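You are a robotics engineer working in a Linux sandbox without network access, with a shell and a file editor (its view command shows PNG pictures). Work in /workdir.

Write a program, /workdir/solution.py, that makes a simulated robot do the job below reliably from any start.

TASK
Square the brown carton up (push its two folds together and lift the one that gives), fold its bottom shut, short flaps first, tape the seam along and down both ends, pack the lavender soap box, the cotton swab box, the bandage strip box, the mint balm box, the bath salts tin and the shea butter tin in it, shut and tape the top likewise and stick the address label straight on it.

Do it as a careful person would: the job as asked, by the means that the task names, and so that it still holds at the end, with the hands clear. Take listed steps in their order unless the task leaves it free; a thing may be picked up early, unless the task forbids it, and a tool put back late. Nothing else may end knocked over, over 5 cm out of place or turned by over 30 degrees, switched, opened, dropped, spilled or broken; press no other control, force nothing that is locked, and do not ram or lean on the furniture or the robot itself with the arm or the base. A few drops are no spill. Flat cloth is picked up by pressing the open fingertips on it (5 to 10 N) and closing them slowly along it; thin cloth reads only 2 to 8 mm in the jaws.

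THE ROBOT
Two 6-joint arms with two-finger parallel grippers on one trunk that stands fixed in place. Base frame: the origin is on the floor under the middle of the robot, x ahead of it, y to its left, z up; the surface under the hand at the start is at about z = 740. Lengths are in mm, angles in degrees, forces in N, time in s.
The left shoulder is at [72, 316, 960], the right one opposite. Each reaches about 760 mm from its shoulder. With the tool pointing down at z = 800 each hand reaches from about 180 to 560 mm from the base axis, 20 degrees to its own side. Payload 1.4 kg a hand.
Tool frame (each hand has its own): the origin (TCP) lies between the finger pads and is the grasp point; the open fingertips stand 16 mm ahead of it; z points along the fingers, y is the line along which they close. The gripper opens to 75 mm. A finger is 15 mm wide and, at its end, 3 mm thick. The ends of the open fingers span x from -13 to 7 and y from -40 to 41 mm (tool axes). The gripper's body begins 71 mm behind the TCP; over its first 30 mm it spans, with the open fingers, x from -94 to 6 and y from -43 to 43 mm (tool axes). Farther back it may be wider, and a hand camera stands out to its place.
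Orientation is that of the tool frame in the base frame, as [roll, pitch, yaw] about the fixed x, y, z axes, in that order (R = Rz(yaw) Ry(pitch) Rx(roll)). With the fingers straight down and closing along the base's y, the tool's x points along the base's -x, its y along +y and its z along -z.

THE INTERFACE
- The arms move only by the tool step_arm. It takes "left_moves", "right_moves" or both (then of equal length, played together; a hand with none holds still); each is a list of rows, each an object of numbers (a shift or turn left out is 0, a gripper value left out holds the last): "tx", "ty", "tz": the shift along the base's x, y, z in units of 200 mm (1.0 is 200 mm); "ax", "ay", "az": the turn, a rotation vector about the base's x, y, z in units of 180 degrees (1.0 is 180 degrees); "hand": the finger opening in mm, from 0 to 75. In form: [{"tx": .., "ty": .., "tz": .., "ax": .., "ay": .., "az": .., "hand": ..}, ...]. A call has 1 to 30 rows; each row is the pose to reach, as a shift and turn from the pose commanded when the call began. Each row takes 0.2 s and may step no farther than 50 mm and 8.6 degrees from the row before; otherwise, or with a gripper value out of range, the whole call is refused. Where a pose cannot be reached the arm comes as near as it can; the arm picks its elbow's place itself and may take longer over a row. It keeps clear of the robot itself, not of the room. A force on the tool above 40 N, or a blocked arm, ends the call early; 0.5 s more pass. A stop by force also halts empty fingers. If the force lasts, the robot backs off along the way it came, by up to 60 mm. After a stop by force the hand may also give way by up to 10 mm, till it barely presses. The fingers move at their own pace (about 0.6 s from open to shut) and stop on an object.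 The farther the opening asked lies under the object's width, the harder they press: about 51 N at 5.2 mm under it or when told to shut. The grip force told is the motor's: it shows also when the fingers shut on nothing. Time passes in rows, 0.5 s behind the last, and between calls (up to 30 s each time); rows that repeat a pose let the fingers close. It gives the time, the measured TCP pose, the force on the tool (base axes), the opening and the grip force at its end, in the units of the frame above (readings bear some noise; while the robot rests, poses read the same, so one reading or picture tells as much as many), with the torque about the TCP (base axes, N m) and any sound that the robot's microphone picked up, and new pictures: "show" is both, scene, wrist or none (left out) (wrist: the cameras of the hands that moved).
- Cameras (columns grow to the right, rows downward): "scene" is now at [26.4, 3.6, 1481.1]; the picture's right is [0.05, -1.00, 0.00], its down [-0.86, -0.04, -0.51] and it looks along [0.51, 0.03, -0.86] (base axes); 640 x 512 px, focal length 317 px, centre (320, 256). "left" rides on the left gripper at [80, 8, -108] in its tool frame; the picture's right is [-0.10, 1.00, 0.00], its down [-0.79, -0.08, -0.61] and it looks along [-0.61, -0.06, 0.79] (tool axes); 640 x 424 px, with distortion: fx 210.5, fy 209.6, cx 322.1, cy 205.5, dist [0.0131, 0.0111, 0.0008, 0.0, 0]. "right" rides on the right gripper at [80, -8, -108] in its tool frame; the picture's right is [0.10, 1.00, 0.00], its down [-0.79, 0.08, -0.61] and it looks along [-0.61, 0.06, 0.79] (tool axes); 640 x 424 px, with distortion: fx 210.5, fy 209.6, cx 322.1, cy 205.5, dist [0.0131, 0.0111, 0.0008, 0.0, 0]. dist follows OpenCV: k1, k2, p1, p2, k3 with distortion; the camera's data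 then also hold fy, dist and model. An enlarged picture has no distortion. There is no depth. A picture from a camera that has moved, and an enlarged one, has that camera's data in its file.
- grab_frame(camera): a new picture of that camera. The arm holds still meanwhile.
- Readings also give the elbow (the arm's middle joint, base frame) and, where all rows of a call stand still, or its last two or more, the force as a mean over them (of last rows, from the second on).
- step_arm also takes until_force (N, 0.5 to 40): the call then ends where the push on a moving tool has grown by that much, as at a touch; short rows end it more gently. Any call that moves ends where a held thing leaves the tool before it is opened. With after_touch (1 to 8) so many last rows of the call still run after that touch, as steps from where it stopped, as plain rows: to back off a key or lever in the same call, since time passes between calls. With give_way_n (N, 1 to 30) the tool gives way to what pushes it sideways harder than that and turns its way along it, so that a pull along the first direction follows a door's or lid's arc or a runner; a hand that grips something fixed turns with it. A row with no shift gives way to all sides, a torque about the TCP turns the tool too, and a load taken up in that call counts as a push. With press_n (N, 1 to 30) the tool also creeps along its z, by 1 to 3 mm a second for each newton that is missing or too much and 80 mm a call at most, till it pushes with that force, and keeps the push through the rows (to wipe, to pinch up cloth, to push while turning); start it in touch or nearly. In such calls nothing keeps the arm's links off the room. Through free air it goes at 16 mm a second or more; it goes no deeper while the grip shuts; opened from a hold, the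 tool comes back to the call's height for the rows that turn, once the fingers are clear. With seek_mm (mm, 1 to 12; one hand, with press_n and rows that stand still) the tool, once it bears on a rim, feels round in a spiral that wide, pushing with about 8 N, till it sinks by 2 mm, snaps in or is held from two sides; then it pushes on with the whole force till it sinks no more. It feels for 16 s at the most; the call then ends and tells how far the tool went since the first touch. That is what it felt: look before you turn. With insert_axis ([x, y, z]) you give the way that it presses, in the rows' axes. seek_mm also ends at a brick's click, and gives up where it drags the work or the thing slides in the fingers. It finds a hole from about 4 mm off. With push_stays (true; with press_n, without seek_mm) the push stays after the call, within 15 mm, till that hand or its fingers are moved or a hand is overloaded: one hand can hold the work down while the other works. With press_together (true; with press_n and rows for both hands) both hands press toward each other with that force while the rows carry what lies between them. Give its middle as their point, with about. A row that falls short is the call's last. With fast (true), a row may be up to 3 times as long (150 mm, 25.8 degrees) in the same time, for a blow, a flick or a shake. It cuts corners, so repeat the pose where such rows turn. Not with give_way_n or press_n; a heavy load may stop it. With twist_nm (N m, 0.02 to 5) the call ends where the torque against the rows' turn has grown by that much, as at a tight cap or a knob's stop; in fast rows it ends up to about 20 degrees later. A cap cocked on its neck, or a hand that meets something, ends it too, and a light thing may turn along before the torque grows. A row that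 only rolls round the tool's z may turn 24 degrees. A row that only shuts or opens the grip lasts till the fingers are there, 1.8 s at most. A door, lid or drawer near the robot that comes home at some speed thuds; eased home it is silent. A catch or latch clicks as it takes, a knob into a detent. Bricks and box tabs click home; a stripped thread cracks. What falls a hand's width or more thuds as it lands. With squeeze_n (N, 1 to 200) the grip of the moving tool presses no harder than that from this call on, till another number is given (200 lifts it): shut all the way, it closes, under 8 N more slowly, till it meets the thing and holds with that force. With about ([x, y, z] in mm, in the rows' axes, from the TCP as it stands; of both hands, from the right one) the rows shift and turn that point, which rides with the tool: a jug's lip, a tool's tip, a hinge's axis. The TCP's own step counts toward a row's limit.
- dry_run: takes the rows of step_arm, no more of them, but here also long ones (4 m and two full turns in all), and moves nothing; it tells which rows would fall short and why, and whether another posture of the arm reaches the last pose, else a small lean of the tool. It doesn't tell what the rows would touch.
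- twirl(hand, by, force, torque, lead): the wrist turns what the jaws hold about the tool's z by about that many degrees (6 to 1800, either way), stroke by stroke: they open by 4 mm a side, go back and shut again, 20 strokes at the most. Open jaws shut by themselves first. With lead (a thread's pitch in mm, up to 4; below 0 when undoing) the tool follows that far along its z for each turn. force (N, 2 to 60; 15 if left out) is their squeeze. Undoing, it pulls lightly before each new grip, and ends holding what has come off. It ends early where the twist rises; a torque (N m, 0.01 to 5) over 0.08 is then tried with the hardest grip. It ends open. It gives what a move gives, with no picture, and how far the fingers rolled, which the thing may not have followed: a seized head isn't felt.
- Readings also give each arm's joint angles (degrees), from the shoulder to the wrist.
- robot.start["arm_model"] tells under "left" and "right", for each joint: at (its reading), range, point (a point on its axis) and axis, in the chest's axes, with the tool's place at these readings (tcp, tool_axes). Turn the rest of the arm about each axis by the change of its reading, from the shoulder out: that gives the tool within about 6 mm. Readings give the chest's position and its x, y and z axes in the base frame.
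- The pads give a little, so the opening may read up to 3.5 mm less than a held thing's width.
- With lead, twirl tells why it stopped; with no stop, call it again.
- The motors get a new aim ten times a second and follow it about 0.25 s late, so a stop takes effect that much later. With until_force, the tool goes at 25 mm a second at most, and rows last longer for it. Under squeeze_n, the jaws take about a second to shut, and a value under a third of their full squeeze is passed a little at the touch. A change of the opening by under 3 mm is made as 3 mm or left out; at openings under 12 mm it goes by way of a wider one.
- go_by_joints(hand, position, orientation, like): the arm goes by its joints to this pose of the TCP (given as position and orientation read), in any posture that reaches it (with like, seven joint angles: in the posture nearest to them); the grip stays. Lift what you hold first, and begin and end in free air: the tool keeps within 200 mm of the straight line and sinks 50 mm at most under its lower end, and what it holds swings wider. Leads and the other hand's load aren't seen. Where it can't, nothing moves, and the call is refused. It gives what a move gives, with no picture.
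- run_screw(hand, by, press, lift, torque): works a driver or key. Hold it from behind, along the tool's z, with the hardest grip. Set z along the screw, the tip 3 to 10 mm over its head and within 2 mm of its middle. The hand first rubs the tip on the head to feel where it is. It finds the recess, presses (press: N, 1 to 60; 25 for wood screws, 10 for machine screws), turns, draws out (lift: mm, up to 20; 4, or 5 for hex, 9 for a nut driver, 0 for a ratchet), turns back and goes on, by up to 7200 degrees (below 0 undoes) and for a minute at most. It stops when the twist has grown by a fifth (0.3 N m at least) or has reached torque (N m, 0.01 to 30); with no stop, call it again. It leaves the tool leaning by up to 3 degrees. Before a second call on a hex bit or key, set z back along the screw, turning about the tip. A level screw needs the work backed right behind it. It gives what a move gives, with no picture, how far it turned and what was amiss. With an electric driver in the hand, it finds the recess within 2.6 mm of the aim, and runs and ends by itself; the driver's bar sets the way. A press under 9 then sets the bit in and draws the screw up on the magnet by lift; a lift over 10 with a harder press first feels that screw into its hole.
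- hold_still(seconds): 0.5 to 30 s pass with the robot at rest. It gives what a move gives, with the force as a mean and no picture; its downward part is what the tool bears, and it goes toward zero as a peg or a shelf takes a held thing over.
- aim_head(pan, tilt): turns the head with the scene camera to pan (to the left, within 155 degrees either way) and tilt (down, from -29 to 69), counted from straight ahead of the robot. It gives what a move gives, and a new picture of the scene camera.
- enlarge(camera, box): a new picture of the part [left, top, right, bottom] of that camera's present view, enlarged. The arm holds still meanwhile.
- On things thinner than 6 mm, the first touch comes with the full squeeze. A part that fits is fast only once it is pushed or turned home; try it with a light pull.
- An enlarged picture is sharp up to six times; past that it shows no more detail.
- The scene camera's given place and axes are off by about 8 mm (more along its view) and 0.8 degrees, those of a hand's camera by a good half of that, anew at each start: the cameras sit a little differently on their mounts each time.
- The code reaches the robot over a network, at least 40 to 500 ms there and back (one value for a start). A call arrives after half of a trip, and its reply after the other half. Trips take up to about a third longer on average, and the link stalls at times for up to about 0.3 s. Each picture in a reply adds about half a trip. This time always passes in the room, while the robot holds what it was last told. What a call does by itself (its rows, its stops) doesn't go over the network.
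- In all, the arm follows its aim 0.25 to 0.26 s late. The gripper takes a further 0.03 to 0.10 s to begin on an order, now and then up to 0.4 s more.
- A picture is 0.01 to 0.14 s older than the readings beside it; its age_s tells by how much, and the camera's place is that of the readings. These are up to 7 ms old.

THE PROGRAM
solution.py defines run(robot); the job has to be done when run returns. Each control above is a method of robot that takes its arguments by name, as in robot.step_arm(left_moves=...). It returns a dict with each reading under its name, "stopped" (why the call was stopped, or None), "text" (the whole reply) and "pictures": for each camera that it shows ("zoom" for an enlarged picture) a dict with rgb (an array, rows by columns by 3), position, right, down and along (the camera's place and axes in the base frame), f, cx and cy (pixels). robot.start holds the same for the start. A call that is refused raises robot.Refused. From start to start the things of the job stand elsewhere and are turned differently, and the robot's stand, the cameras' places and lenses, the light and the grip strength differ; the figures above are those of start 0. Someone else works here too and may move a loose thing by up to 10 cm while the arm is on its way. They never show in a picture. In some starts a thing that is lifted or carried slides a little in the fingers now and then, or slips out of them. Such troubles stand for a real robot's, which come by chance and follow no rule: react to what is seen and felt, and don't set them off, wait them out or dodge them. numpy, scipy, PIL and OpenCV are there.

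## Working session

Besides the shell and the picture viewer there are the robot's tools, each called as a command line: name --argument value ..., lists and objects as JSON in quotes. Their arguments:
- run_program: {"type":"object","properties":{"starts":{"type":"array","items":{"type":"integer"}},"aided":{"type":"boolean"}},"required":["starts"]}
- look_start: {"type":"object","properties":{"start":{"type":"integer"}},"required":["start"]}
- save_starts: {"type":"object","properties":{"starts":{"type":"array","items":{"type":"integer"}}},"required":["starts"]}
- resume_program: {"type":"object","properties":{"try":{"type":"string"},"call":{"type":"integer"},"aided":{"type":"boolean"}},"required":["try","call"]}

Start 0 reads:
t: 0.0
left_position: [178.1, 531.4, 965.8]
left_orientation: [179.3, -0.1, -179.8]
left_wrist_force: [-0.2, 0.2, -0.1]
left_ft_torque: [-0.01, -0.02, 0.02]
left_finger_gap: 74.9
left_gripper_force: 0.1
left_joint angles: [-54.8, 1.9, 0.0, 105.9, 71.7, 90.5, -54.5]
left_elbow: [76.9, 324.0, 1223.9]
right_position: [274.1, 8.8, 965.8]
right_orientation: [179.9, 0.4, -179.8]
right_wrist_force: [0.1, 0.1, 0.2]
right_ft_torque: [-0.02, -0.02, 0.0]
right_finger_gap: 74.9
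right_gripper_force: 0.0
right_joint angles: [50.2, 29.4, 0.0, 70.6, 79.7, 90.2, 50.0]
right_elbow: [156.1, -185.1, 1189.9]
chest position: [-0.0, -0.1, 959.9]
chest axes: [[1.0, -0.0004, 0.0], [0.0004, 1.0, 0.0], [0.0, 0.0, 1.0]]
head pan, tilt: [2.9, 59.5]
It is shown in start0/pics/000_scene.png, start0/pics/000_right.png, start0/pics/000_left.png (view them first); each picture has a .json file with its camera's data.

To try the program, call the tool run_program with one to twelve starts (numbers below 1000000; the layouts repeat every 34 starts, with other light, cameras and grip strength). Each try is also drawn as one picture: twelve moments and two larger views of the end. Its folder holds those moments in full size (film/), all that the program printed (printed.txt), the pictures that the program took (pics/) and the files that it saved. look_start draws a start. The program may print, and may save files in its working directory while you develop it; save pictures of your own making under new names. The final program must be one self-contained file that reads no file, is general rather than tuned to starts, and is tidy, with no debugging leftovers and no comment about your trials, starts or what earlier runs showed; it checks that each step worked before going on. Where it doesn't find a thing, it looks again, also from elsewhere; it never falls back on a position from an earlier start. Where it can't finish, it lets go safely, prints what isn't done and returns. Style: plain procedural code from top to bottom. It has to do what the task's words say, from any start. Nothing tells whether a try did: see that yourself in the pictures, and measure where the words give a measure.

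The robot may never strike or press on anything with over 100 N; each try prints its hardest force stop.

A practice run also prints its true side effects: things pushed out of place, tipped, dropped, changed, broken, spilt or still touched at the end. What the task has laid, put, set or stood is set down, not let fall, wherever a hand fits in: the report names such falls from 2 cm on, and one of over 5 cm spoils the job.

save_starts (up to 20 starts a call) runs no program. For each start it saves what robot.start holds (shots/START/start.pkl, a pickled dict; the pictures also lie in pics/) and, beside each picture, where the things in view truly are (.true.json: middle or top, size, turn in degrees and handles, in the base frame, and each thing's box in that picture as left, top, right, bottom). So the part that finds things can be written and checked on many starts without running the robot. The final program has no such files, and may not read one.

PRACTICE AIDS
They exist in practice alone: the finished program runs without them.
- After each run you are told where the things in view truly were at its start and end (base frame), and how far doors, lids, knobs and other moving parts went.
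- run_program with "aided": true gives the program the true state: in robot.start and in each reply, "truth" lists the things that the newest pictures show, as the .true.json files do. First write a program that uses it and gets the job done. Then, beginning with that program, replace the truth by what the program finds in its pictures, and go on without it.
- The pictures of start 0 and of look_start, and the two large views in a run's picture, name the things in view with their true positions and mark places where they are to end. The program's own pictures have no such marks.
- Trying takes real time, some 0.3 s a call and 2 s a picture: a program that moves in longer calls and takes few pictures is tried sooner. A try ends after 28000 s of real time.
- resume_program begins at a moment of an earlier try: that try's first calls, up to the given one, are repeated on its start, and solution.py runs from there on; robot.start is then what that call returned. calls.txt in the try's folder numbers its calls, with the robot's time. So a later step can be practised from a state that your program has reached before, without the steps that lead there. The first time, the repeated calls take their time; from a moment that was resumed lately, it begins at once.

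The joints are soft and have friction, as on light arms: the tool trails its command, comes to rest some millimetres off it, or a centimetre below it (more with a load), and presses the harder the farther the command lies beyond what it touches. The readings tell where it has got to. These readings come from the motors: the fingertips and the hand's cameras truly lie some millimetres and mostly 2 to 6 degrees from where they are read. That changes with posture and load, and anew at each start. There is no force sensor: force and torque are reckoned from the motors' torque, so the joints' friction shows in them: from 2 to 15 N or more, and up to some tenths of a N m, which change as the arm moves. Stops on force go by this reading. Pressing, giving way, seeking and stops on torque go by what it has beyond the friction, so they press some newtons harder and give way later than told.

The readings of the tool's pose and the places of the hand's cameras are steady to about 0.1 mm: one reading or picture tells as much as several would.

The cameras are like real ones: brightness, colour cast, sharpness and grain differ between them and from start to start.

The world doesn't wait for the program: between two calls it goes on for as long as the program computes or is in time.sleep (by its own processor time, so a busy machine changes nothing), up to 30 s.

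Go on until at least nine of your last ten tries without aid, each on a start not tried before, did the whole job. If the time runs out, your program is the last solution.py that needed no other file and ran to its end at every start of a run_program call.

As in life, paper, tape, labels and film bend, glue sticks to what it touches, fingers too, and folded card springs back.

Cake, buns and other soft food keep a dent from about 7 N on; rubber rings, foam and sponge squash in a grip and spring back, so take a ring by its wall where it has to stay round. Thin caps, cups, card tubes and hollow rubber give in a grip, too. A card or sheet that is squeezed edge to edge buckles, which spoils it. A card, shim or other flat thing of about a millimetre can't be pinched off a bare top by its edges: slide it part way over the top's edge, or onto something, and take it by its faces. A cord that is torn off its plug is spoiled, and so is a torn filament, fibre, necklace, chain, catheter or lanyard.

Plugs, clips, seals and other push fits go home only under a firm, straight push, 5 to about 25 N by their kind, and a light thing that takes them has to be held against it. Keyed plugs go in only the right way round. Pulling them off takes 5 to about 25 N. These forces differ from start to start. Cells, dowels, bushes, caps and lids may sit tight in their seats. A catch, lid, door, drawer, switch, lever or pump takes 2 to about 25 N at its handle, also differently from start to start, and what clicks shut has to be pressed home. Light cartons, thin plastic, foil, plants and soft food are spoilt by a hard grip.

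```bash
cd /workdir; ls -laR . | head -50; cat start0/pics/*.json; nproc; free -g; python3 -V
```

```text
.:
total 16
drwxr-xr-x  4 agent agent 4096 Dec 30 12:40 .
drwxr-xr-x 22 root  root  4096 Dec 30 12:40 ..
drwxr-xr-x  2 agent agent 4096 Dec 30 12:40 pics
drwxr-xr-x  3 agent agent 4096 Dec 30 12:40 start0

./pics:
total 8
drwxr-xr-x 2 agent agent 4096 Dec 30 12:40 .
drwxr-xr-x 4 agent agent 4096 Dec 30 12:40 ..

./start0:
total 12
drwxr-xr-x 3 agent agent 4096 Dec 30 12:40 .
drwxr-xr-x 4 agent agent 4096 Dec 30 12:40 ..
drwxr-xr-x 2 agent agent 4096 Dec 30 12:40 pics

./start0/pics:
total 1228
drwxr-xr-x 2 agent agent   4096 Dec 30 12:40 .
drwxr-xr-x 3 agent agent   4096 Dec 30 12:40 ..
-rw-r--r-- 1 agent agent    268 Jan  1  1970 000_left.json
-rw-r--r-- 1 agent agent 387041 Jan  1  1970 000_left.png
-rw-r--r-- 1 agent agent    268 Jan  1  1970 000_right.json
-rw-r--r-- 1 agent agent 373066 Jan  1  1970 000_right.png
-rw-r--r-- 1 agent agent    193 Jan  1  1970 000_scene.json
-rw-r--r-- 1 agent agent 468341 Jan  1  1970 000_scene.png
{"position": [98.4, 538.2, 1074.3], "right": [0.0932, 0.9956, 0.0124], "down": [0.7894, -0.0814, 0.6085], "along": [0.6068, -0.047, -0.7935], "f": 210.5, "cx": 322.1, "cy": 205.5, "fy": 209.6, "dist": [0.0131, 0.0111, 0.0008, 0.0, 0], "model": "radial", "age_s": 0.09}{"position": [193.9, 0.3, 1072.7], "right": [-0.1014, 0.9948, 0.0017], "down": [0.7836, 0.0788, 0.6162], "along": [0.6129, 0.0639, -0.7876], "f": 210.5, "cx": 322.1, "cy": 205.5, "fy": 209.6, "dist": [0.0131, 0.0111, 0.0008, 0.0, 0], "model": "radial", "age_s": 0.092}{"position": [26.4, 3.6, 1481.1], "right": [0.0495, -0.9988, 0.0], "down": [-0.8608, -0.0426, -0.5072], "along": [0.5066, 0.0251, -0.8618], "f": 316.6, "cx": 320.0, "cy": 256.0, "age_s": 0.082}2
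               total        used        free      shared  buff/cache   available
Mem:               3           0           3           0           0           3
Swap:              0           0           0
Python 3.13.15
```

View /workdir/start0/pics/000_scene.png

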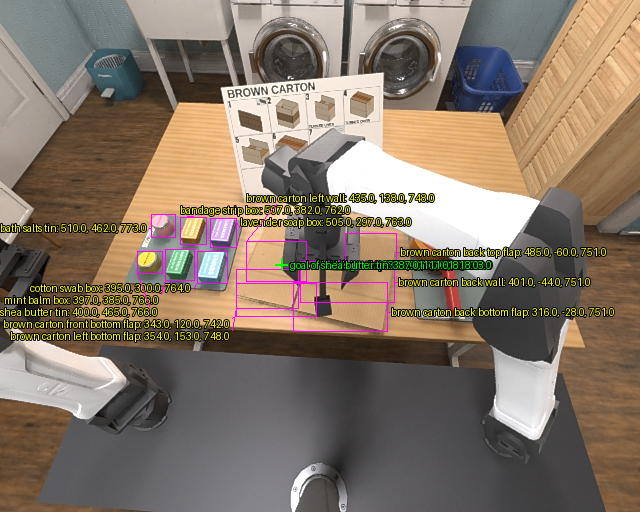

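View /workdir/start0/pics/000_right.png

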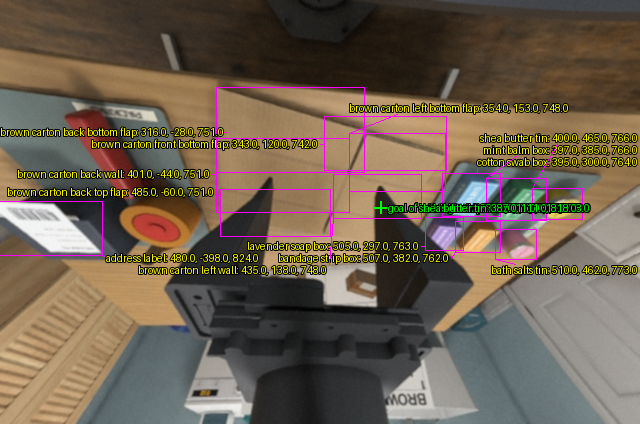

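View /workdir/start0/pics/000_left.png

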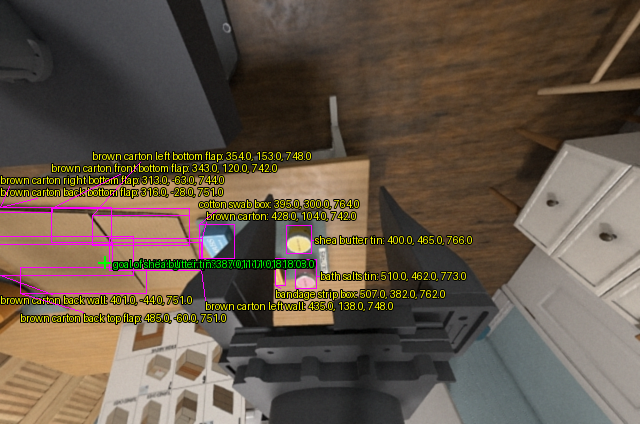

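save_starts --starts '[0,1,2,3,4,5,6,7,8,9,10,11,12,13,14,15,16]'

```text
shots/0: start.pkl, pics/000_scene.true.json, pics/000_right.true.json, pics/000_left.true.json
shots/1: start.pkl, pics/000_scene.true.json, pics/000_right.true.json, pics/000_left.true.json
shots/2: start.pkl, pics/000_scene.true.json, pics/000_right.true.json, pics/000_left.true.json
shots/3: start.pkl, pics/000_scene.true.json, pics/000_right.true.json, pics/000_left.true.json
shots/4: start.pkl, pics/000_scene.true.json, pics/000_right.true.json, pics/000_left.true.json
shots/5: start.pkl, pics/000_scene.true.json, pics/000_right.true.json, pics/000_left.true.json
shots/6: start.pkl, pics/000_scene.true.json, pics/000_right.true.json, pics/000_left.true.json
shots/7: start.pkl, pics/000_scene.true.json, pics/000_right.true.json, pics/000_left.true.json
shots/8: start.pkl, pics/000_scene.true.json, pics/000_right.true.json, pics/000_left.true.json
shots/9: start.pkl, pics/000_scene.true.json, pics/000_right.true.json, pics/000_left.true.json
shots/10: start.pkl, pics/000_scene.true.json, pics/000_right.true.json, pics/000_left.true.json
shots/11: start.pkl, pics/000_scene.true.json, pics/000_right.true.json, pics/000_left.true.json
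shots/12: start.pkl, pics/000_scene.true.json, pics/000_right.true.json, pics/000_left.true.json
shots/13: start.pkl, pics/000_scene.true.json, pics/000_right.true.json, pics/000_left.true.json
shots/14: start.pkl, pics/000_scene.true.json, pics/000_right.true.json, pics/000_left.true.json
shots/15: start.pkl, pics/000_scene.true.json, pics/000_right.true.json, pics/000_left.true.json
shots/16: start.pkl, pics/000_scene.true.json, pics/000_right.true.json, pics/000_left.true.json
```

save_starts --starts '[17,18,19,20,21,22,23,24,25,26,27,28,29,30,31,32,33]'

```text
shots/17: start.pkl, pics/000_scene.true.json, pics/000_right.true.json, pics/000_left.true.json
shots/18: start.pkl, pics/000_scene.true.json, pics/000_right.true.json, pics/000_left.true.json
shots/19: start.pkl, pics/000_scene.true.json, pics/000_right.true.json, pics/000_left.true.json
shots/20: start.pkl, pics/000_scene.true.json, pics/000_right.true.json, pics/000_left.true.json
shots/21: start.pkl, pics/000_scene.true.json, pics/000_right.true.json, pics/000_left.true.json
shots/22: start.pkl, pics/000_scene.true.json, pics/000_right.true.json, pics/000_left.true.json
shots/23: start.pkl, pics/000_scene.true.json, pics/000_right.true.json, pics/000_left.true.json
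shots/24: start.pkl, pics/000_scene.true.json, pics/000_right.true.json, pics/000_left.true.json
shots/25: start.pkl, pics/000_scene.true.json, pics/000_right.true.json, pics/000_left.true.json
shots/26: start.pkl, pics/000_scene.true.json, pics/000_right.true.json, pics/000_left.true.json
shots/27: start.pkl, pics/000_scene.true.json, pics/000_right.true.json, pics/000_left.true.json
shots/28: start.pkl, pics/000_scene.true.json, pics/000_right.true.json, pics/000_left.true.json
shots/29: start.pkl, pics/000_scene.true.json, pics/000_right.true.json, pics/000_left.true.json
shots/30: start.pkl, pics/000_scene.true.json, pics/000_right.true.json, pics/000_left.true.json
shots/31: start.pkl, pics/000_scene.true.json, pics/000_right.true.json, pics/000_left.true.json
shots/32: start.pkl, pics/000_scene.true.json, pics/000_right.true.json, pics/000_left.true.json
shots/33: start.pkl, pics/000_scene.true.json, pics/000_right.true.json, pics/000_left.true.json
```

```bash
cd /workdir; ls shots/0 shots/0/pics; cat shots/0/pics/000_scene.true.json; echo; cat shots/0/pics/000_right.true.json; echo; python3 -c "
import pickle
d=pickle.load(open('shots/0/start.pkl','rb'))
for k,v in d.items():
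    if k=='pictures':
        for c,p in v.items(): print(c,{a:(b if a!='rgb' else b.shape) for a,b in p.items()})
    else: print(k,':',v)
"
```

```text
shots/0:
pics
start.pkl

shots/0/pics:
000_left.json
000_left.png
000_left.true.json
000_right.json
000_right.png
000_right.true.json
000_scene.json
000_scene.png
000_scene.true.json
{"time_s": 0.0, "things": [{"name": "brown carton", "centre": [428.0, 104.0, 742.0], "size": [220.0, 96.0, 4.0], "yaw": -101.0, "tilt": 0, "foot_top_z": [740.0, 743.0]}, {"name": "lavender soap box", "centre": [505.0, 297.0, 763.0], "size": [75.0, 50.0, 28.0], "yaw": 178.0, "tilt": 0, "foot_top_z": [749.0, 777.0], "box": [210, 218, 236, 247]}, {"name": "brown carton inside", "top": [387.0, 111.0, 818.0], "size": [208.0, 138.0], "yaw": -101.0}, {"name": "cotton swab box", "centre": [395.0, 300.0, 764.0], "size": [75.0, 50.0, 30.0], "yaw": 178.0, "tilt": 0, "foot_top_z": [749.0, 779.0], "box": [197, 251, 227, 283]}, {"name": "bandage strip box", "centre": [507.0, 382.0, 762.0], "size": [70.0, 45.0, 26.0], "yaw": 178.0, "tilt": 0, "foot_top_z": [749.0, 775.0], "box": [180, 217, 206, 244]}, {"name": "mint balm box", "centre": [397.0, 385.0, 766.0], "size": [70.0, 40.0, 34.0], "yaw": 178.0, "tilt": 0, "foot_top_z": [749.0, 783.0], "box": [165, 249, 194, 280]}, {"name": "bath salts tin", "centre": [510.0, 462.0, 773.0], "size": [46.0, 46.0, 48.0], "yaw": 178.0, "tilt": 0, "foot_top_z": [749.0, 797.0], "box": [151, 214, 175, 237]}, {"name": "shea butter tin", "centre": [400.0, 465.0, 766.0], "size": [50.0, 50.0, 34.0], "yaw": 178.0, "tilt": 0, "foot_top_z": [749.0, 783.0], "box": [137, 251, 162, 273]}, {"name": "address label", "centre": [480.0, -398.0, 824.0], "size": [76.0, 114.0, 0.0], "yaw": -90.0, "tilt": 0, "foot_top_z": [823.0, 825.0]}, {"name":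 "brown carton back bottom flap", "centre": [316.0, -28.0, 751.0], "handles": [[280.0, -57.0, 751.0]], "moves": "turns", "axis": [-0.19, -0.98, 0.0], "pivot": [353.0, -35.0, 751.0], "now": 0.0, "shut_open": [90.0, 0.0], "box": [293, 282, 387, 331]}, {"name": "brown carton right bottom flap", "centre": [313.0, -63.0, 744.0], "handles": [[288.0, -34.0, 744.0]], "moves": "turns", "axis": [0.19, 0.98, -0.03], "pivot": [351.0, -70.0, 744.0], "now": -0.0, "shut_open": [90.0, 0.0]}, {"name": "brown carton front bottom flap", "centre": [343.0, 120.0, 742.0], "handles": [[321.0, 160.0, 742.0]], "moves": "turns", "axis": [0.19, 0.98, 0.0], "pivot": [381.0, 113.0, 742.0], "now": 0.0, "shut_open": [90.0, 0.0], "box": [236, 283, 316, 316]}, {"name": "brown carton back wall", "centre": [401.0, -44.0, 751.0], "moves": "turns", "axis": [-0.98, 0.19, 0.0], "pivot": [380.0, -152.0, 749.0], "now": 178.0, "shut_open": [90.0, 0.0], "box": [300, 261, 394, 302]}, {"name": "brown carton left bottom flap", "centre": [354.0, 153.0, 748.0], "handles": [[320.0, 135.0, 749.0]], "moves": "turns", "axis": [-0.19, -0.98, 0.03], "pivot": [391.0, 146.0, 748.0], "now": 0.0, "shut_open": [90.0, 0.0], "box": [236, 269, 298, 308]}, {"name": "brown carton left wall", "centre": [435.0, 138.0, 748.0], "moves": "turns", "axis": [-0.98, 0.19, 0.0], "pivot": [421.0, 64.0, 749.0], "now": 2.0, "shut_open": [90.0, 0.0], "box": [246, 241, 306, 281]}, {"name": "brown carton back top flap", "centre": [485.0, -60.0, 751.0], "handles": [[515.0, -65.0, 751.0]], "moves": "turns", "axis": [0.19, 0.98, 0.0], "pivot": [448.0, -53.0, 751.0], "now": 0.0, "shut_open": [90.0, 0.0], "box": [345, 233, 396, 267]}]}
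{"time_s": 0.0, "things": [{"name": "brown carton", "centre": [428.0, 104.0, 742.0], "size": [220.0, 96.0, 4.0], "yaw": -101.0, "tilt": 0, "foot_top_z": [740.0, 743.0]}, {"name": "lavender soap box", "centre": [505.0, 297.0, 763.0], "size": [75.0, 50.0, 28.0], "yaw": 178.0, "tilt": 0, "foot_top_z": [749.0, 777.0], "box": [425, 217, 463, 250]}, {"name": "brown carton inside", "top": [387.0, 111.0, 818.0], "size": [208.0, 138.0], "yaw": -101.0}, {"name": "cotton swab box", "centre": [395.0, 300.0, 764.0], "size": [75.0, 50.0, 30.0], "yaw": 178.0, "tilt": 0, "foot_top_z": [749.0, 779.0], "box": [442, 173, 500, 216]}, {"name": "bandage strip box", "centre": [507.0, 382.0, 762.0], "size": [70.0, 45.0, 26.0], "yaw": 178.0, "tilt": 0, "foot_top_z": [749.0, 775.0], "box": [455, 221, 500, 252]}, {"name": "mint balm box", "centre": [397.0, 385.0, 766.0], "size": [70.0, 40.0, 34.0], "yaw": 178.0, "tilt": 0, "foot_top_z": [749.0, 783.0], "box": [486, 178, 546, 220]}, {"name": "bath salts tin", "centre": [510.0, 462.0, 773.0], "size": [46.0, 46.0, 48.0], "yaw": 178.0, "tilt": 0, "foot_top_z": [749.0, 797.0], "box": [495, 229, 536, 259]}, {"name": "shea butter tin", "centre": [400.0, 465.0, 766.0], "size": [50.0, 50.0, 34.0], "yaw": 178.0, "tilt": 0, "foot_top_z": [749.0, 783.0], "box": [532, 188, 582, 219]}, {"name": "address label", "centre": [480.0, -398.0, 824.0], "size": [76.0, 114.0, 0.0], "yaw": -90.0, "tilt": 0, "foot_top_z": [823.0, 825.0], "box": [-17, 201, 102, 255]}, {"name": "brown carton back bottom flap", "centre": [316.0, -28.0, 751.0], "handles": [[280.0, -57.0, 751.0]], "moves": "turns", "axis": [-0.19, -0.98, 0.0], "pivot": [353.0, -35.0, 751.0], "now": 0.0, "shut_open": [90.0, 0.0], "box": [216, 87, 364, 172]}, {"name": "brown carton right bottom flap", "centre": [313.0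, -63.0, 744.0], "handles": [[288.0, -34.0, 744.0]], "moves": "turns", "axis": [0.19, 0.98, -0.03], "pivot": [351.0, -70.0, 744.0], "now": -0.0, "shut_open": [90.0, 0.0]}, {"name": "brown carton front bottom flap", "centre": [343.0, 120.0, 742.0], "handles": [[321.0, 160.0, 742.0]], "moves": "turns", "axis": [0.19, 0.98, 0.0], "pivot": [381.0, 113.0, 742.0], "now": 0.0, "shut_open": [90.0, 0.0], "box": [324, 116, 446, 170]}, {"name": "brown carton back wall", "centre": [401.0, -44.0, 751.0], "moves": "turns", "axis": [-0.98, 0.19, 0.0], "pivot": [380.0, -152.0, 749.0], "now": 178.0, "shut_open": [90.0, 0.0], "box": [216, 138, 349, 212]}, {"name": "brown carton left bottom flap", "centre": [354.0, 153.0, 748.0], "handles": [[320.0, 135.0, 749.0]], "moves": "turns", "axis": [-0.19, -0.98, 0.03], "pivot": [391.0, 146.0, 748.0], "now": 0.0, "shut_open": [90.0, 0.0], "box": [349, 133, 445, 191]}, {"name": "brown carton left wall", "centre": [435.0, 138.0, 748.0], "moves": "turns", "axis": [-0.98, 0.19, 0.0], "pivot": [421.0, 64.0, 749.0], "now": 2.0, "shut_open": [90.0, 0.0], "box": [333, 174, 421, 218]}, {"name": "brown carton back top flap", "centre": [485.0, -60.0, 751.0], "handles": [[515.0, -65.0, 751.0]], "moves": "turns", "axis": [0.19, 0.98, 0.0], "pivot": [448.0, -53.0, 751.0], "now": 0.0, "shut_open": [90.0, 0.0], "box": [220, 189, 330, 236]}]}
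stopped : None
text : t: 0.0
left_position: [178.1, 531.4, 965.8]
left_orientation: [179.3, -0.1, -179.8]
left_wrist_force: [-0.2, 0.2, -0.1]
left_ft_torque: [-0.01, -0.02, 0.02]
left_finger_gap: 74.9
left_gripper_force: 0.1
left_joint angles: [-54.8, 1.9, 0.0, 105.9, 71.7, 90.5, -54.5]
left_elbow: [76.9, 324.0, 1223.9]
right_position: [274.1, 8.8, 965.8]
right_orientation: [179.9, 0.4, -179.8]
right_wrist_force: [0.1, 0.1, 0.2]
right_ft_torque: [-0.02, -0.02, 0.0]
right_finger_gap: 74.9
right_gripper_force: 0.0
right_joint angles: [50.2, 29.4, 0.0, 70.6, 79.7, 90.2, 50.0]
right_elbow: [156.1, -185.1, 1189.9]
chest position: [-0.0, -0.1, 959.9]
chest axes: [[1.0, -0.0004, 0.0], [0.0004, 1.0, 0.0], [0.0, 0.0, 1.0]]
head pan, tilt: [2.9, 59.5]
t : 0.0
left_position : [178.1, 531.4, 965.8]
left_orientation : [179.3, -0.1, -179.8]
left_wrist_force : [-0.2, 0.2, -0.1]
left_ft_torque : [-0.01, -0.02, 0.02]
left_finger_gap : 74.9
left_gripper_force : 0.1
left_joint angles : [-54.8, 1.9, 0.0, 105.9, 71.7, 90.5, -54.5]
left_elbow : [76.9, 324.0, 1223.9]
right_position : [274.1, 8.8, 965.8]
right_orientation : [179.9, 0.4, -179.8]
right_wrist_force : [0.1, 0.1, 0.2]
right_ft_torque : [-0.02, -0.02, 0.0]
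right_finger_gap : 74.9
right_gripper_force : 0.0
right_joint angles : [50.2, 29.4, 0.0, 70.6, 79.7, 90.2, 50.0]
right_elbow : [156.1, -185.1, 1189.9]
chest position : [-0.0, -0.1, 959.9]
chest axes : [[1.0, -0.0004, 0.0], [0.0004, 1.0, 0.0], [0.0, 0.0, 1.0]]
head pan, tilt : [2.9, 59.5]
scene {'position': array([  26.4,    3.6, 1481.1]), 'right': array([ 0.0495, -0.9988,  0.    ]), 'down': array([-0.8608, -0.0426, -0.5072]), 'along': array([ 0.5066,  0.0251, -0.8618]), 'f': 316.6, 'cx': 320.0, 'cy': 256.0, 'age_s': 0.082, 'rgb': (512, 640, 3)}
right {'position': array([1.9390e+02, 3.0000e-01, 1.0727e+03]), 'right': array([-0.1014,  0.9948,  0.0017]), 'down': array([0.7836, 0.0788, 0.6162]), 'along': array([ 0.6129,  0.0639, -0.7876]), 'f': 210.5, 'cx': 322.1, 'cy': 205.5, 'fy': 209.6, 'dist': array([0.0131, 0.0111, 0.0008, 0.    , 0.    ]), 'model': 'radial', 'age_s': 0.092, 'rgb': (424, 640, 3)}
left {'position': array([  98.4,  538.2, 1074.3]), 'right': array([0.0932, 0.9956, 0.0124]), 'down': array([ 0.7894, -0.0814,  0.6085]), 'along': array([ 0.6068, -0.047 , -0.7935]), 'f': 210.5, 'cx': 322.1, 'cy': 205.5, 'fy': 209.6, 'dist': array([0.0131, 0.0111, 0.0008, 0.    , 0.    ]), 'model': 'radial', 'age_s': 0.09, 'rgb': (424, 640, 3)}
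arm_model : {'left': {'at': [-54.77, 1.94, 0.01, 105.88, 71.7, 90.48, -54.5], 'range': [[-148.0, 173.0], [-88.0, 118.0], [0.0, 0.0], [2.0, 175.0], [-88.0, 88.0], [2.0, 178.0], [-118.0, 118.0]], 'point': [[60.0, 300.0, -40.9], [71.6, 316.3, 0.0], [71.6, 316.3, 0.0], [76.7, 323.6, 263.8], [221.9, 529.1, 246.0], [245.0, 561.9, 172.3], [222.1, 530.1, 136.7]], 'axis': [[0.0, 0.0, -1.0], [-0.8168, 0.5769, 0.0], [0.0, 0.0, 0.0], [-0.8168, 0.5769, 0.0], [-0.8168, 0.5769, 0.0], [0.5768, 0.8168, 0.0084], [0.0021, -0.0117, 0.9999]], 'slides': [False, False, False, False, False, False, False], 'tcp': [177.8, 531.4, 5.8], 'tool_axes': [[-1.0, -0.0047, 0.002], [-0.0047, 0.9999, 0.0117], [-0.0021, 0.0117, -0.9999]]}, 'right': {'at': [50.22, 29.43, 0.0, 70.57, 79.71, 90.23, 49.97], 'range': [[-148.0, 173.0], [-88.0, 118.0], [0.0, 0.0], [2.0, 175.0], [-88.0, 88.0], [2.0, 178.0], [-118.0, 118.0]], 'point': [[60.0, -300.0, -40.9], [72.8, -284.6, 0.0], [72.8, -284.6, 0.0], [155.8, -184.9, 229.9], [316.8, 8.5, 246.5], [342.3, 39.1, 172.7], [317.3, 8.8, 137.2]], 'axis': [[0.0, 0.0, 1.0], [-0.7685, 0.6398, 0.0], [0.0, 0.0, 0.0], [-0.7685, 0.6398, 0.0], [-0.7685, 0.6398, 0.0], [-0.6398, -0.7685, -0.005], [0.0063, 0.0013, -1.0]], 'slides': [False, False, False, False, False, False, False], 'tcp': [274.1, 8.8, 5.9], 'tool_axes': [[-1.0, -0.0045, -0.0063], [-0.0045, 1.0, 0.0013], [0.0063, 0.0013, -1.0]]}}
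```

```bash
cd /workdir; python3 -c "
import json,pickle
for s in range(34):
    th={}
    for c in ['scene','right','left']:
        for t in json.load(open(f'shots/{s}/pics/000_{c}.true.json'))['things']: th[t['name']]=t
    d=pickle.load(open(f'shots/{s}/start.pkl','rb'))
    c=th['brown carton']; i=th.get('brown carton inside',{})
    print(s,c['centre'],c['size'],c['yaw'],i.get('size'),i.get('top'),'lab',th.get('address label',{}).get('centre'),th.get('address label',{}).get('yaw'),'soap',th.get('lavender soap box',{}).get('centre'),th.get('lavender soap box',{}).get('yaw'), [n for n in th if not n.startswith('brown') and n not in ('address label','lavender soap box','cotton swab box','bandage strip box','mint balm box','bath salts tin','shea butter tin')], d['left_position'],d['right_position'])
"
python3 -c "
from PIL import Image
import pickle
ims=[Image.fromarray(pickle.load(open(f'/workdir/shots/{s}/start.pkl','rb'))['pictures']['scene']['rgb']) for s in range(1,7)]
W=Image.new('RGB',(1920,1024))
for i,m in enumerate(ims): W.paste(m,((i%3)*640,(i//3)*512))
W.save('/workdir/pics/m.png')
"
```

```text
0 [428.0, 104.0, 742.0] [220.0, 96.0, 4.0] -101.0 [208.0, 138.0] [387.0, 111.0, 818.0] lab [480.0, -398.0, 824.0] -90.0 soap [505.0, 297.0, 763.0] 178.0 [] [178.1, 531.4, 965.8] [274.1, 8.8, 965.8]
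1 [471.0, 85.0, 742.0] [220.0, 96.0, 4.0] -90.0 [208.0, 138.0] [428.0, 85.0, 818.0] lab [530.0, -398.0, 824.0] -90.0 soap [694.0, 523.0, 763.0] -75.0 [] [319.9, 372.9, 965.6] [272.6, 9.1, 966.5]
2 [354.0, 52.0, 742.0] [220.0, 96.0, 4.0] -82.0 [208.0, 138.0] [313.0, 46.0, 818.0] lab [430.0, -448.0, 824.0] -90.0 soap [536.0, 467.0, 763.0] -55.0 ['toiletries work board'] [335.0, 305.3, 966.0] [273.3, -1.2, 966.3]
3 [368.0, 70.0, 742.0] [220.0, 96.0, 4.0] -81.0 [208.0, 138.0] [326.0, 63.0, 818.0] lab [464.0, -433.0, 824.0] -86.0 soap [381.0, 326.0, 763.0] 94.0 [] [182.8, 529.2, 965.6] [273.5, 22.2, 966.1]
4 [409.0, 44.0, 742.0] [220.0, 96.0, 4.0] -67.0 [208.0, 138.0] [371.0, 28.0, 818.0] lab [530.0, -498.0, 824.0] -90.0 soap [583.0, 429.0, 763.0] -71.0 [] [208.7, 512.7, 962.7] [272.2, -22.9, 966.4]
5 [402.0, 27.0, 742.0] [220.0, 96.0, 4.0] -91.0 [208.0, 138.0] [360.0, 28.0, 818.0] lab [466.0, -440.0, 824.0] -87.0 soap [427.0, 224.0, 763.0] 141.0 ['toiletries work board'] [292.4, 265.0, 965.4] [268.6, -53.4, 965.8]
6 [428.0, 27.0, 742.0] [220.0, 96.0, 4.0] -101.0 [208.0, 138.0] [387.0, 35.0, 818.0] lab [430.0, -448.0, 824.0] -90.0 soap [435.0, 251.0, 763.0] 143.0 [] [202.0, 517.3, 965.5] [272.9, -3.9, 966.3]
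7 [515.0, 59.0, 742.0] [220.0, 96.0, 4.0] -96.0 [208.0, 138.0] [473.0, 63.0, 818.0] lab [530.0, -448.0, 824.0] -90.0 soap [578.0, 444.0, 763.0] -92.0 ['toiletries work board'] [198.1, 520.5, 966.0] [273.8, 3.7, 965.8]
8 [481.0, 98.0, 742.0] [220.0, 96.0, 4.0] -107.0 [208.0, 138.0] [441.0, 111.0, 818.0] lab [480.0, -398.0, 824.0] -90.0 soap [414.0, 524.0, 763.0] 7.0 ['red tape gun'] [206.9, 619.3, 966.2] [272.9, -6.2, 966.2]Traceback (most recent call last):
  File "<string>", line 8, in <module>
    c=th['brown carton']; i=th.get('brown carton inside',{})
      ~~^^^^^^^^^^^^^^^^
KeyError: 'brown carton'
```

View /workdir/pics/m.png

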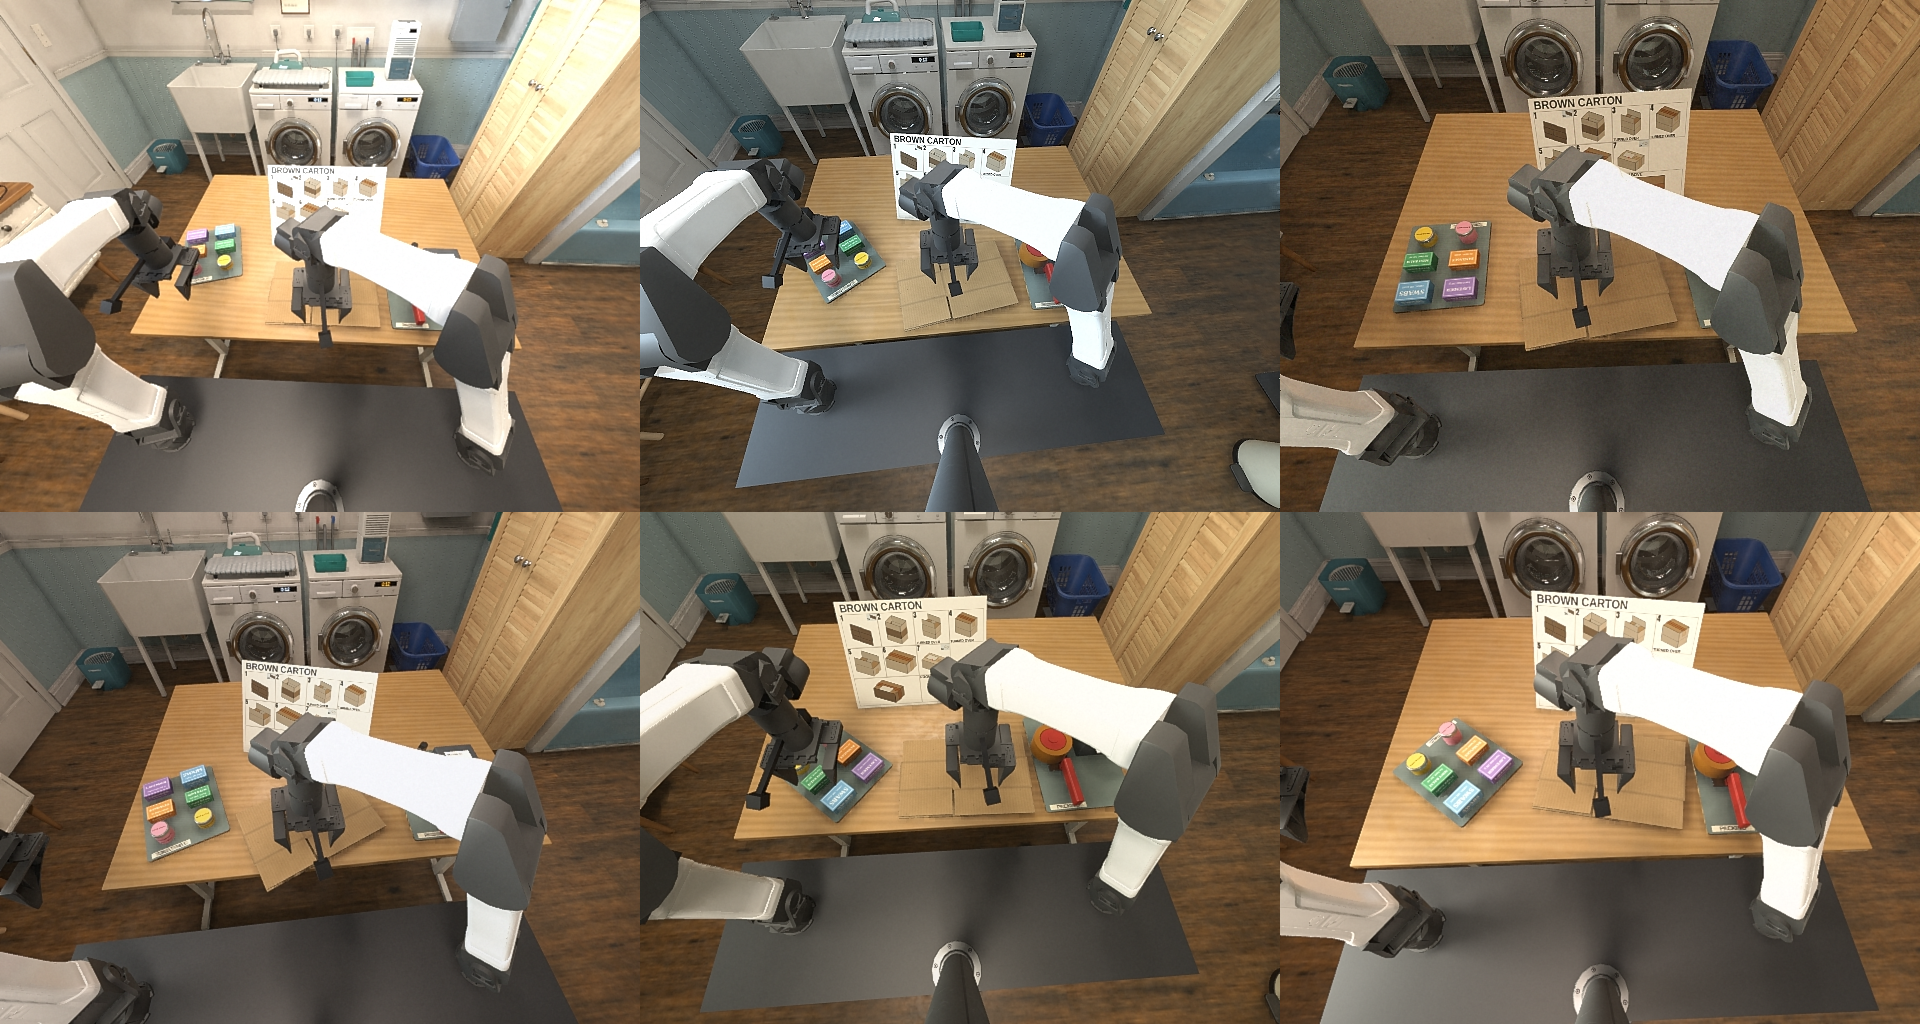

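```bash
cd /workdir; python3 -c "
import json,pickle
for s in range(34):
    th={}
    for c in ['scene','right','left']:
        for t in json.load(open(f'shots/{s}/pics/000_{c}.true.json'))['things']: th[t['name']]=t
    d=pickle.load(open(f'shots/{s}/start.pkl','rb'))
    g=lambda n,k: th.get(n,{}).get(k)
    print(s,g('brown carton','centre'),g('brown carton','yaw'),g('brown carton inside','size'),'lab',g('address label','centre'),g('address label','yaw'),'soap',g('lavender soap box','centre'),g('lavender soap box','yaw'),'tin',g('bath salts tin','centre'))
    for n in th:
        if not n.startswith('brown') and n not in ('address label','lavender soap box','cotton swab box','bandage strip box','mint balm box','bath salts tin','shea butter tin','toiletries work board'): print('    ',th[n])
"
cat > solution.py <<'E'
import numpy as np, json
def mv(robot, l=None, r=None, n=10):
    kw={}
    if l is not None: kw['left_moves']=[dict(tx=l[0]/200*(i+1)/n,ty=l[1]/200*(i+1)/n,tz=l[2]/200*(i+1)/n) for i in range(n)]
    if r is not None: kw['right_moves']=[dict(tx=r[0]/200*(i+1)/n,ty=r[1]/200*(i+1)/n,tz=r[2]/200*(i+1)/n) for i in range(n)]
    return robot.step_arm(**kw)
def run(robot):
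    s=robot.start
    print([a for a in dir(robot) if not a.startswith('_')])
    l=np.array([150,560,1000])-s['left_position']; r=np.array([100,-600,1000])-s['right_position']
    o=mv(robot,l,r,20)
    print(o['text'])
    o=robot.aim_head(pan=0,tilt=50)
    print(o['text'])
    for t in o['truth']['things'] if isinstance(o['truth'],dict) else o['truth']: print(t)
    robot.enlarge(camera='scene',box=[210,110,400,262])
    robot.enlarge(camera='scene',box=[220,130,320,210])
    robot.enlarge(camera='scene',box=[300,130,400,210])
    robot.enlarge(camera='scene',box=[220,180,320,260])
    robot.enlarge(camera='scene',box=[370,250,530,378])
    robot.enlarge(camera='scene',box=[220,250,420,410])
E
```

```text
0 [428.0, 104.0, 742.0] -101.0 [208.0, 138.0] lab [480.0, -398.0, 824.0] -90.0 soap [505.0, 297.0, 763.0] 178.0 tin [510.0, 462.0, 773.0]
1 [471.0, 85.0, 742.0] -90.0 [208.0, 138.0] lab [530.0, -398.0, 824.0] -90.0 soap [694.0, 523.0, 763.0] -75.0 tin [535.0, 479.0, 773.0]
2 [354.0, 52.0, 742.0] -82.0 [208.0, 138.0] lab [430.0, -448.0, 824.0] -90.0 soap [536.0, 467.0, 763.0] -55.0 tin [400.0, 373.0, 773.0]
3 [368.0, 70.0, 742.0] -81.0 [208.0, 138.0] lab [464.0, -433.0, 824.0] -86.0 soap [381.0, 326.0, 763.0] 94.0 tin [546.0, 337.0, 773.0]
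4 [409.0, 44.0, 742.0] -67.0 [208.0, 138.0] lab [530.0, -498.0, 824.0] -90.0 soap [583.0, 429.0, 763.0] -71.0 tin [428.0, 374.0, 773.0]
5 [402.0, 27.0, 742.0] -91.0 [208.0, 138.0] lab [466.0, -440.0, 824.0] -87.0 soap [427.0, 224.0, 763.0] 141.0 tin [531.0, 352.0, 773.0]
6 [428.0, 27.0, 742.0] -101.0 [208.0, 138.0] lab [430.0, -448.0, 824.0] -90.0 soap [435.0, 251.0, 763.0] 143.0 tin [535.0, 382.0, 773.0]
7 [515.0, 59.0, 742.0] -96.0 [208.0, 138.0] lab [530.0, -448.0, 824.0] -90.0 soap [578.0, 444.0, 763.0] -92.0 tin [413.0, 450.0, 773.0]
8 [481.0, 98.0, 742.0] -107.0 [208.0, 138.0] lab [480.0, -398.0, 824.0] -90.0 soap [414.0, 524.0, 763.0] 7.0 tin [434.0, 361.0, 773.0]
     {'name': 'red tape gun', 'centre': [453.0, -272.0, 778.0], 'size': [307.0, 125.0, 58.0], 'yaw': 0.0, 'tilt': 0, 'foot_top_z': [749.0, 807.0], 'handles': [[360.0, -289.0, 778.0]]}
9 None None [208.0, 138.0] lab [568.0, -371.0, 824.0] -88.0 soap [557.0, 363.0, 763.0] 73.0 tin [714.0, 314.0, 773.0]
10 [361.0, 68.0, 742.0] -87.0 [208.0, 138.0] lab [469.0, -420.0, 824.0] -89.0 soap [404.0, 469.0, 763.0] -18.0 tin [354.0, 312.0, 773.0]
11 None None [208.0, 138.0] lab [561.0, -426.0, 824.0] -88.0 soap [463.0, 313.0, 763.0] 110.0 tin [617.0, 370.0, 773.0]
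12 [418.0, 114.0, 742.0] -91.0 [208.0, 138.0] lab [480.0, -348.0, 824.0] -90.0 soap [471.0, 393.0, 763.0] 122.0 tin [610.0, 482.0, 773.0]
13 [370.0, -15.0, 742.0] -90.0 [208.0, 138.0] lab [430.0, -498.0, 824.0] -90.0 soap [489.0, 405.0, 763.0] -47.0 tin [368.0, 293.0, 773.0]
14 [517.0, 58.0, 742.0] -66.0 [208.0, 138.0] lab [565.0, -434.0, 824.0] -88.0 soap [537.0, 267.0, 763.0] 169.0 tin [569.0, 428.0, 773.0]
15 [376.0, 0.0, 742.0] -77.0 [208.0, 138.0] lab [418.0, -492.0, 824.0] -87.0 soap [419.0, 401.0, 763.0] 15.0 tin [462.0, 242.0, 773.0]
16 [495.0, 135.0, 742.0] -78.0 [208.0, 138.0] lab [512.0, -378.0, 824.0] -91.0 soap [505.0, 339.0, 763.0] 93.0 tin [670.0, 348.0, 773.0]
     {'name': 'red tape gun', 'centre': [487.0, -251.0, 778.0], 'size': [307.0, 125.0, 58.0], 'yaw': -1.0, 'tilt': 0, 'foot_top_z': [749.0, 807.0], 'handles': [[393.0, -267.0, 778.0]], 'box': [-39, 163, 126, 280]}
17 None None [208.0, 138.0] lab [464.0, -390.0, 824.0] -88.0 soap [358.0, 386.0, 763.0] 96.0 tin [522.0, 403.0, 773.0]
18 [408.0, 16.0, 742.0] -90.0 [208.0, 138.0] lab [465.0, -442.0, 824.0] -88.0 soap [524.0, 419.0, 763.0] -74.0 tin [365.0, 373.0, 773.0]
19 [401.0, -7.0, 742.0] -97.0 [208.0, 138.0] lab [411.0, -474.0, 824.0] -93.0 soap [529.0, 397.0, 763.0] -59.0 tin [388.0, 312.0, 773.0]
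20 [410.0, 165.0, 742.0] -82.0 [208.0, 138.0] lab [515.0, -350.0, 824.0] -89.0 soap [407.0, 557.0, 763.0] 15.0 tin [449.0, 398.0, 773.0]
21 None None [208.0, 138.0] lab [515.0, -330.0, 824.0] -86.0 soap [581.0, 439.0, 763.0] -121.0 tin [439.0, 525.0, 773.0]
22 [387.0, 159.0, 742.0] -98.0 [208.0, 138.0] lab [414.0, -377.0, 824.0] -89.0 soap [392.0, 369.0, 763.0] 105.0 tin [551.0, 412.0, 773.0]
23 [421.0, 135.0, 742.0] -90.0 [208.0, 138.0] lab [480.0, -348.0, 824.0] -90.0 soap [510.0, 561.0, 763.0] -76.0 tin [350.0, 519.0, 773.0]
24 [379.0, 62.0, 742.0] -71.0 [208.0, 138.0] lab [462.0, -427.0, 824.0] -91.0 soap [456.0, 446.0, 763.0] 15.0 tin [498.0, 286.0, 773.0]
25 [318.0, -38.0, 742.0] -85.0 [208.0, 138.0] lab [430.0, -498.0, 824.0] -90.0 soap [360.0, 359.0, 763.0] 5.0 tin [375.0, 195.0, 773.0]
26 None None [208.0, 138.0] lab [566.0, -317.0, 824.0] -86.0 soap [746.0, 421.0, 763.0] -146.0 tin [654.0, 558.0, 773.0]
     {'name': 'red tape gun', 'centre': [529.0, -193.0, 778.0], 'size': [307.0, 125.0, 58.0], 'yaw': 4.0, 'tilt': 0, 'foot_top_z': [749.0, 807.0], 'handles': [[437.0, -217.0, 778.0]], 'box': [69, 174, 175, 280]}
27 [480.0, 42.0, 742.0] -76.0 [208.0, 138.0] lab [520.0, -426.0, 824.0] -87.0 soap [582.0, 294.0, 763.0] 169.0 tin [615.0, 455.0, 773.0]
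28 [501.0, 24.0, 742.0] -97.0 [208.0, 138.0] lab [593.0, -451.0, 824.0] -89.0 soap [563.0, 250.0, 763.0] -169.0 tin [532.0, 412.0, 773.0]
29 [473.0, 119.0, 742.0] -97.0 [208.0, 138.0] lab [580.0, -398.0, 824.0] -90.0 soap [454.0, 342.0, 763.0] 88.0 tin [618.0, 336.0, 773.0]
30 [421.0, -15.0, 742.0] -90.0 [208.0, 138.0] lab [480.0, -498.0, 824.0] -90.0 soap [437.0, 325.0, 763.0] 77.0 tin [598.0, 288.0, 773.0]
31 [489.0, 49.0, 742.0] -83.0 [208.0, 138.0] lab [565.0, -426.0, 824.0] -90.0 soap [468.0, 294.0, 763.0] 102.0 tin [630.0, 328.0, 773.0]
32 [397.0, 156.0, 742.0] -85.0 [208.0, 138.0] lab [464.0, -380.0, 824.0] -93.0 soap [459.0, 363.0, 763.0] -174.0 tin [442.0, 527.0, 773.0]
33 [494.0, 15.0, 742.0] -113.0 [208.0, 138.0] lab [530.0, -498.0, 824.0] -90.0 soap [526.0, 218.0, 763.0] 116.0 tin [674.0, 290.0, 773.0]
```

run_program --starts '[0]' --aided true

```text
start 0: the program ran to its end; ended at 8 s after 8 calls; force stops 0; side effects: none; picture: runs/003_start0/film.png
truly, at the start (base frame, mm): brown carton middle [428.0, 104.0, 742.0], turned -101.0 degrees; lavender soap box middle [505.0, 297.0, 763.0], turned 178.0 degrees; brown carton inside top [387.0, 111.0, 818.0], turned -101.0 degrees; cotton swab box middle [395.0, 300.0, 764.0], turned 178.0 degrees; bandage strip box middle [507.0, 382.0, 762.0], turned 178.0 degrees; mint balm box middle [397.0, 385.0, 766.0], turned 178.0 degrees; bath salts tin middle [510.0, 462.0, 773.0], turned 178.0 degrees; shea butter tin middle [400.0, 465.0, 766.0], turned 178.0 degrees; address label middle [480.0, -398.0, 824.0], turned -90.0 degrees; brown carton back bottom flap middle [316.0, -28.0, 751.0], turned to 0.0 degrees (shut 90.0, open 0.0); brown carton right bottom flap middle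 [313.0, -63.0, 744.0], turned to -0.0 degrees (shut 90.0, open 0.0); brown carton front bottom flap middle [343.0, 120.0, 742.0], turned to 0.0 degrees (shut 90.0, open 0.0); brown carton back wall middle [401.0, -44.0, 751.0], turned to 178.0 degrees (shut 90.0, open 0.0); brown carton left bottom flap middle [354.0, 153.0, 748.0], turned to 0.0 degrees (shut 90.0, open 0.0); brown carton left wall middle [435.0, 138.0, 748.0], turned to 2.0 degrees (shut 90.0, open 0.0); brown carton back top flap middle [485.0, -60.0, 751.0], turned to 0.0 degrees (shut 90.0, open 0.0)
truly, at the end (base frame, mm): brown carton middle [428.0, 104.0, 742.0], turned -101.0 degrees; lavender soap box middle [505.0, 297.0, 763.0], turned 178.0 degrees; brown carton inside top [387.0, 111.0, 818.0], turned -101.0 degrees; cotton swab box middle [395.0, 300.0, 764.0], turned 178.0 degrees; bandage strip box middle [507.0, 382.0, 762.0], turned 178.0 degrees; mint balm box middle [397.0, 385.0, 766.0], turned 178.0 degrees; bath salts tin middle [510.0, 462.0, 773.0], turned 178.0 degrees; shea butter tin middle [400.0, 465.0, 766.0], turned 178.0 degrees; address label middle [480.0, -398.0, 824.0], turned -90.0 degrees; toiletries work board middle [453.0, 388.0, 744.0], turned 178.0 degrees
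truly, parts that move: brown carton back bottom flap turns from 90 (shut) to 0 (open) degrees: 0 at the start, 0 to 0 on the way, 0 at the end; brown carton right bottom flap turns from 90 (shut) to 0 (open) degrees: -0 at the start, -0 to -0 on the way, -0 at the end; brown carton front bottom flap turns from 90 (shut) to 0 (open) degrees: 0 at the start, 0 to 0 on the way, 0 at the end; brown carton back wall turns from 90 (shut) to 0 (open) degrees: 178 at the start, 178 to 178 on the way, 178 at the end; brown carton left bottom flap turns from 90 (shut) to 0 (open) degrees: 0 at the start, 0 to 0 on the way, 0 at the end; brown carton left wall turns from 90 (shut) to 0 (open) degrees: 2 at the start, 2 to 2 on the way, 2 at the end; brown carton back top flap turns from 90 (shut) to 0 (open) degrees: 0 at the start, 0 to 0 on the way, 0 at the end
per_force: 0.1
right_joint angles: [-74.5, 8.3, 0.0, 91.0, 80.5, 89.9, -74.5]
right_elbow: [75.8, -355.9, 1221.1]
left joints allow a turn about the tool's z of: [50.0, -190.0]
right joints allow a turn about the tool's z of: [200.0, -40.0]
chest position: [-0.0, -0.1, 959.9]
chest axes: [[1.0, 0.0, 0.0], [0.0, 1.0, 0.0], [0.0, 0.0, 1.0]]
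head pan, tilt: [2.9, 59.5]
t: 6.1
left_position: [150.4, 559.9, 1001.0]
left_orientation: [179.1, -0.1, -179.6]
left_wrist_force: [-0.2, -1.5, -1.8]
left_ft_torque: [0.04, -0.04, 0.02]
left_finger_gap: 74.9
left_gripper_force: 0.2
left_joint angles: [-62.4, 4.0, 0.0, 95.8, 79.5, 90.5, -61.9]
left_elbow: [77.8, 333.8, 1223.0]
right_position: [99.2, -599.5, 1001.0]
right_orientation: [-179.7, 0.1, 180.0]
right_wrist_force: [0.1, 3.4, -1.2]
right_ft_torque: [-0.06, 0.02, -0.01]
right_finger_gap: 74.9
right_gripper_force: 0.0
right_joint angles: [-74.5, 8.3, 0.0, 90.9, 80.4, 90.0, -74.5]
right_elbow: [75.8, -355.9, 1221.1]
chest position: [-0.0, -0.1, 959.9]
chest axes: [[1.0, 0.0, 0.0], [0.0, 1.0, 0.0], [0.0, 0.0, 1.0]]
head pan, tilt: [-0.1, 50.0]
{'name': 'brown carton', 'centre': [428.0, 104.0, 742.0], 'size': [220.0, 96.0, 4.0], 'yaw': -101.0, 'tilt': 0, 'foot_top_z': [740.0, 743.0]}
{'name': 'lavender soap box', 'centre': [505.0, 297.0, 763.0], 'size': [75.0, 50.0, 28.0], 'yaw': 178.0, 'tilt': 0, 'foot_top_z': [749.0, 777.0]}
{'name': 'brown carton inside', 'top': [387.0, 111.0, 818.0], 'size': [208.0, 138.0], 'yaw': -101.0}
{'name': 'cotton swab box', 'centre': [395.0, 300.0, 764.0], 'size': [75.0, 50.0, 30.0], 'yaw': 178.0, 'tilt': 0, 'foot_top_z': [749.0, 779.0]}
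{'name': 'bandage strip box', 'centre': [507.0, 382.0, 762.0], 'size': [70.0, 45.0, 26.0], 'yaw': 178.0, 'tilt': 0, 'foot_top_z': [749.0, 775.0]}
{'name': 'mint balm box', 'centre': [397.0, 385.0, 766.0], 'size': [70.0, 40.0, 34.0], 'yaw': 178.0, 'tilt': 0, 'foot_top_z': [749.0, 783.0]}
{'name': 'bath salts tin', 'centre': [510.0, 462.0, 773.0], 'size': [46.0, 46.0, 48.0], 'yaw': 178.0, 'tilt': 0, 'foot_top_z': [749.0, 797.0]}
{'name': 'shea butter tin', 'centre': [400.0, 465.0, 766.0], 'size': [50.0, 50.0, 34.0], 'yaw': 178.0, 'tilt': 0, 'foot_top_z': [749.0, 783.0]}
{'name': 'address label', 'centre': [480.0, -398.0, 824.0], 'size': [76.0, 114.0, 0.0], 'yaw': -90.0, 'tilt': 0, 'foot_top_z': [823.0, 825.0]}
{'name': 'toiletries work board', 'centre': [453.0, 388.0, 744.0], 'size': [220.0, 260.0, 9.0], 'yaw': 178.0, 'tilt': 0, 'foot_top_z': [740.0, 749.0]}
```

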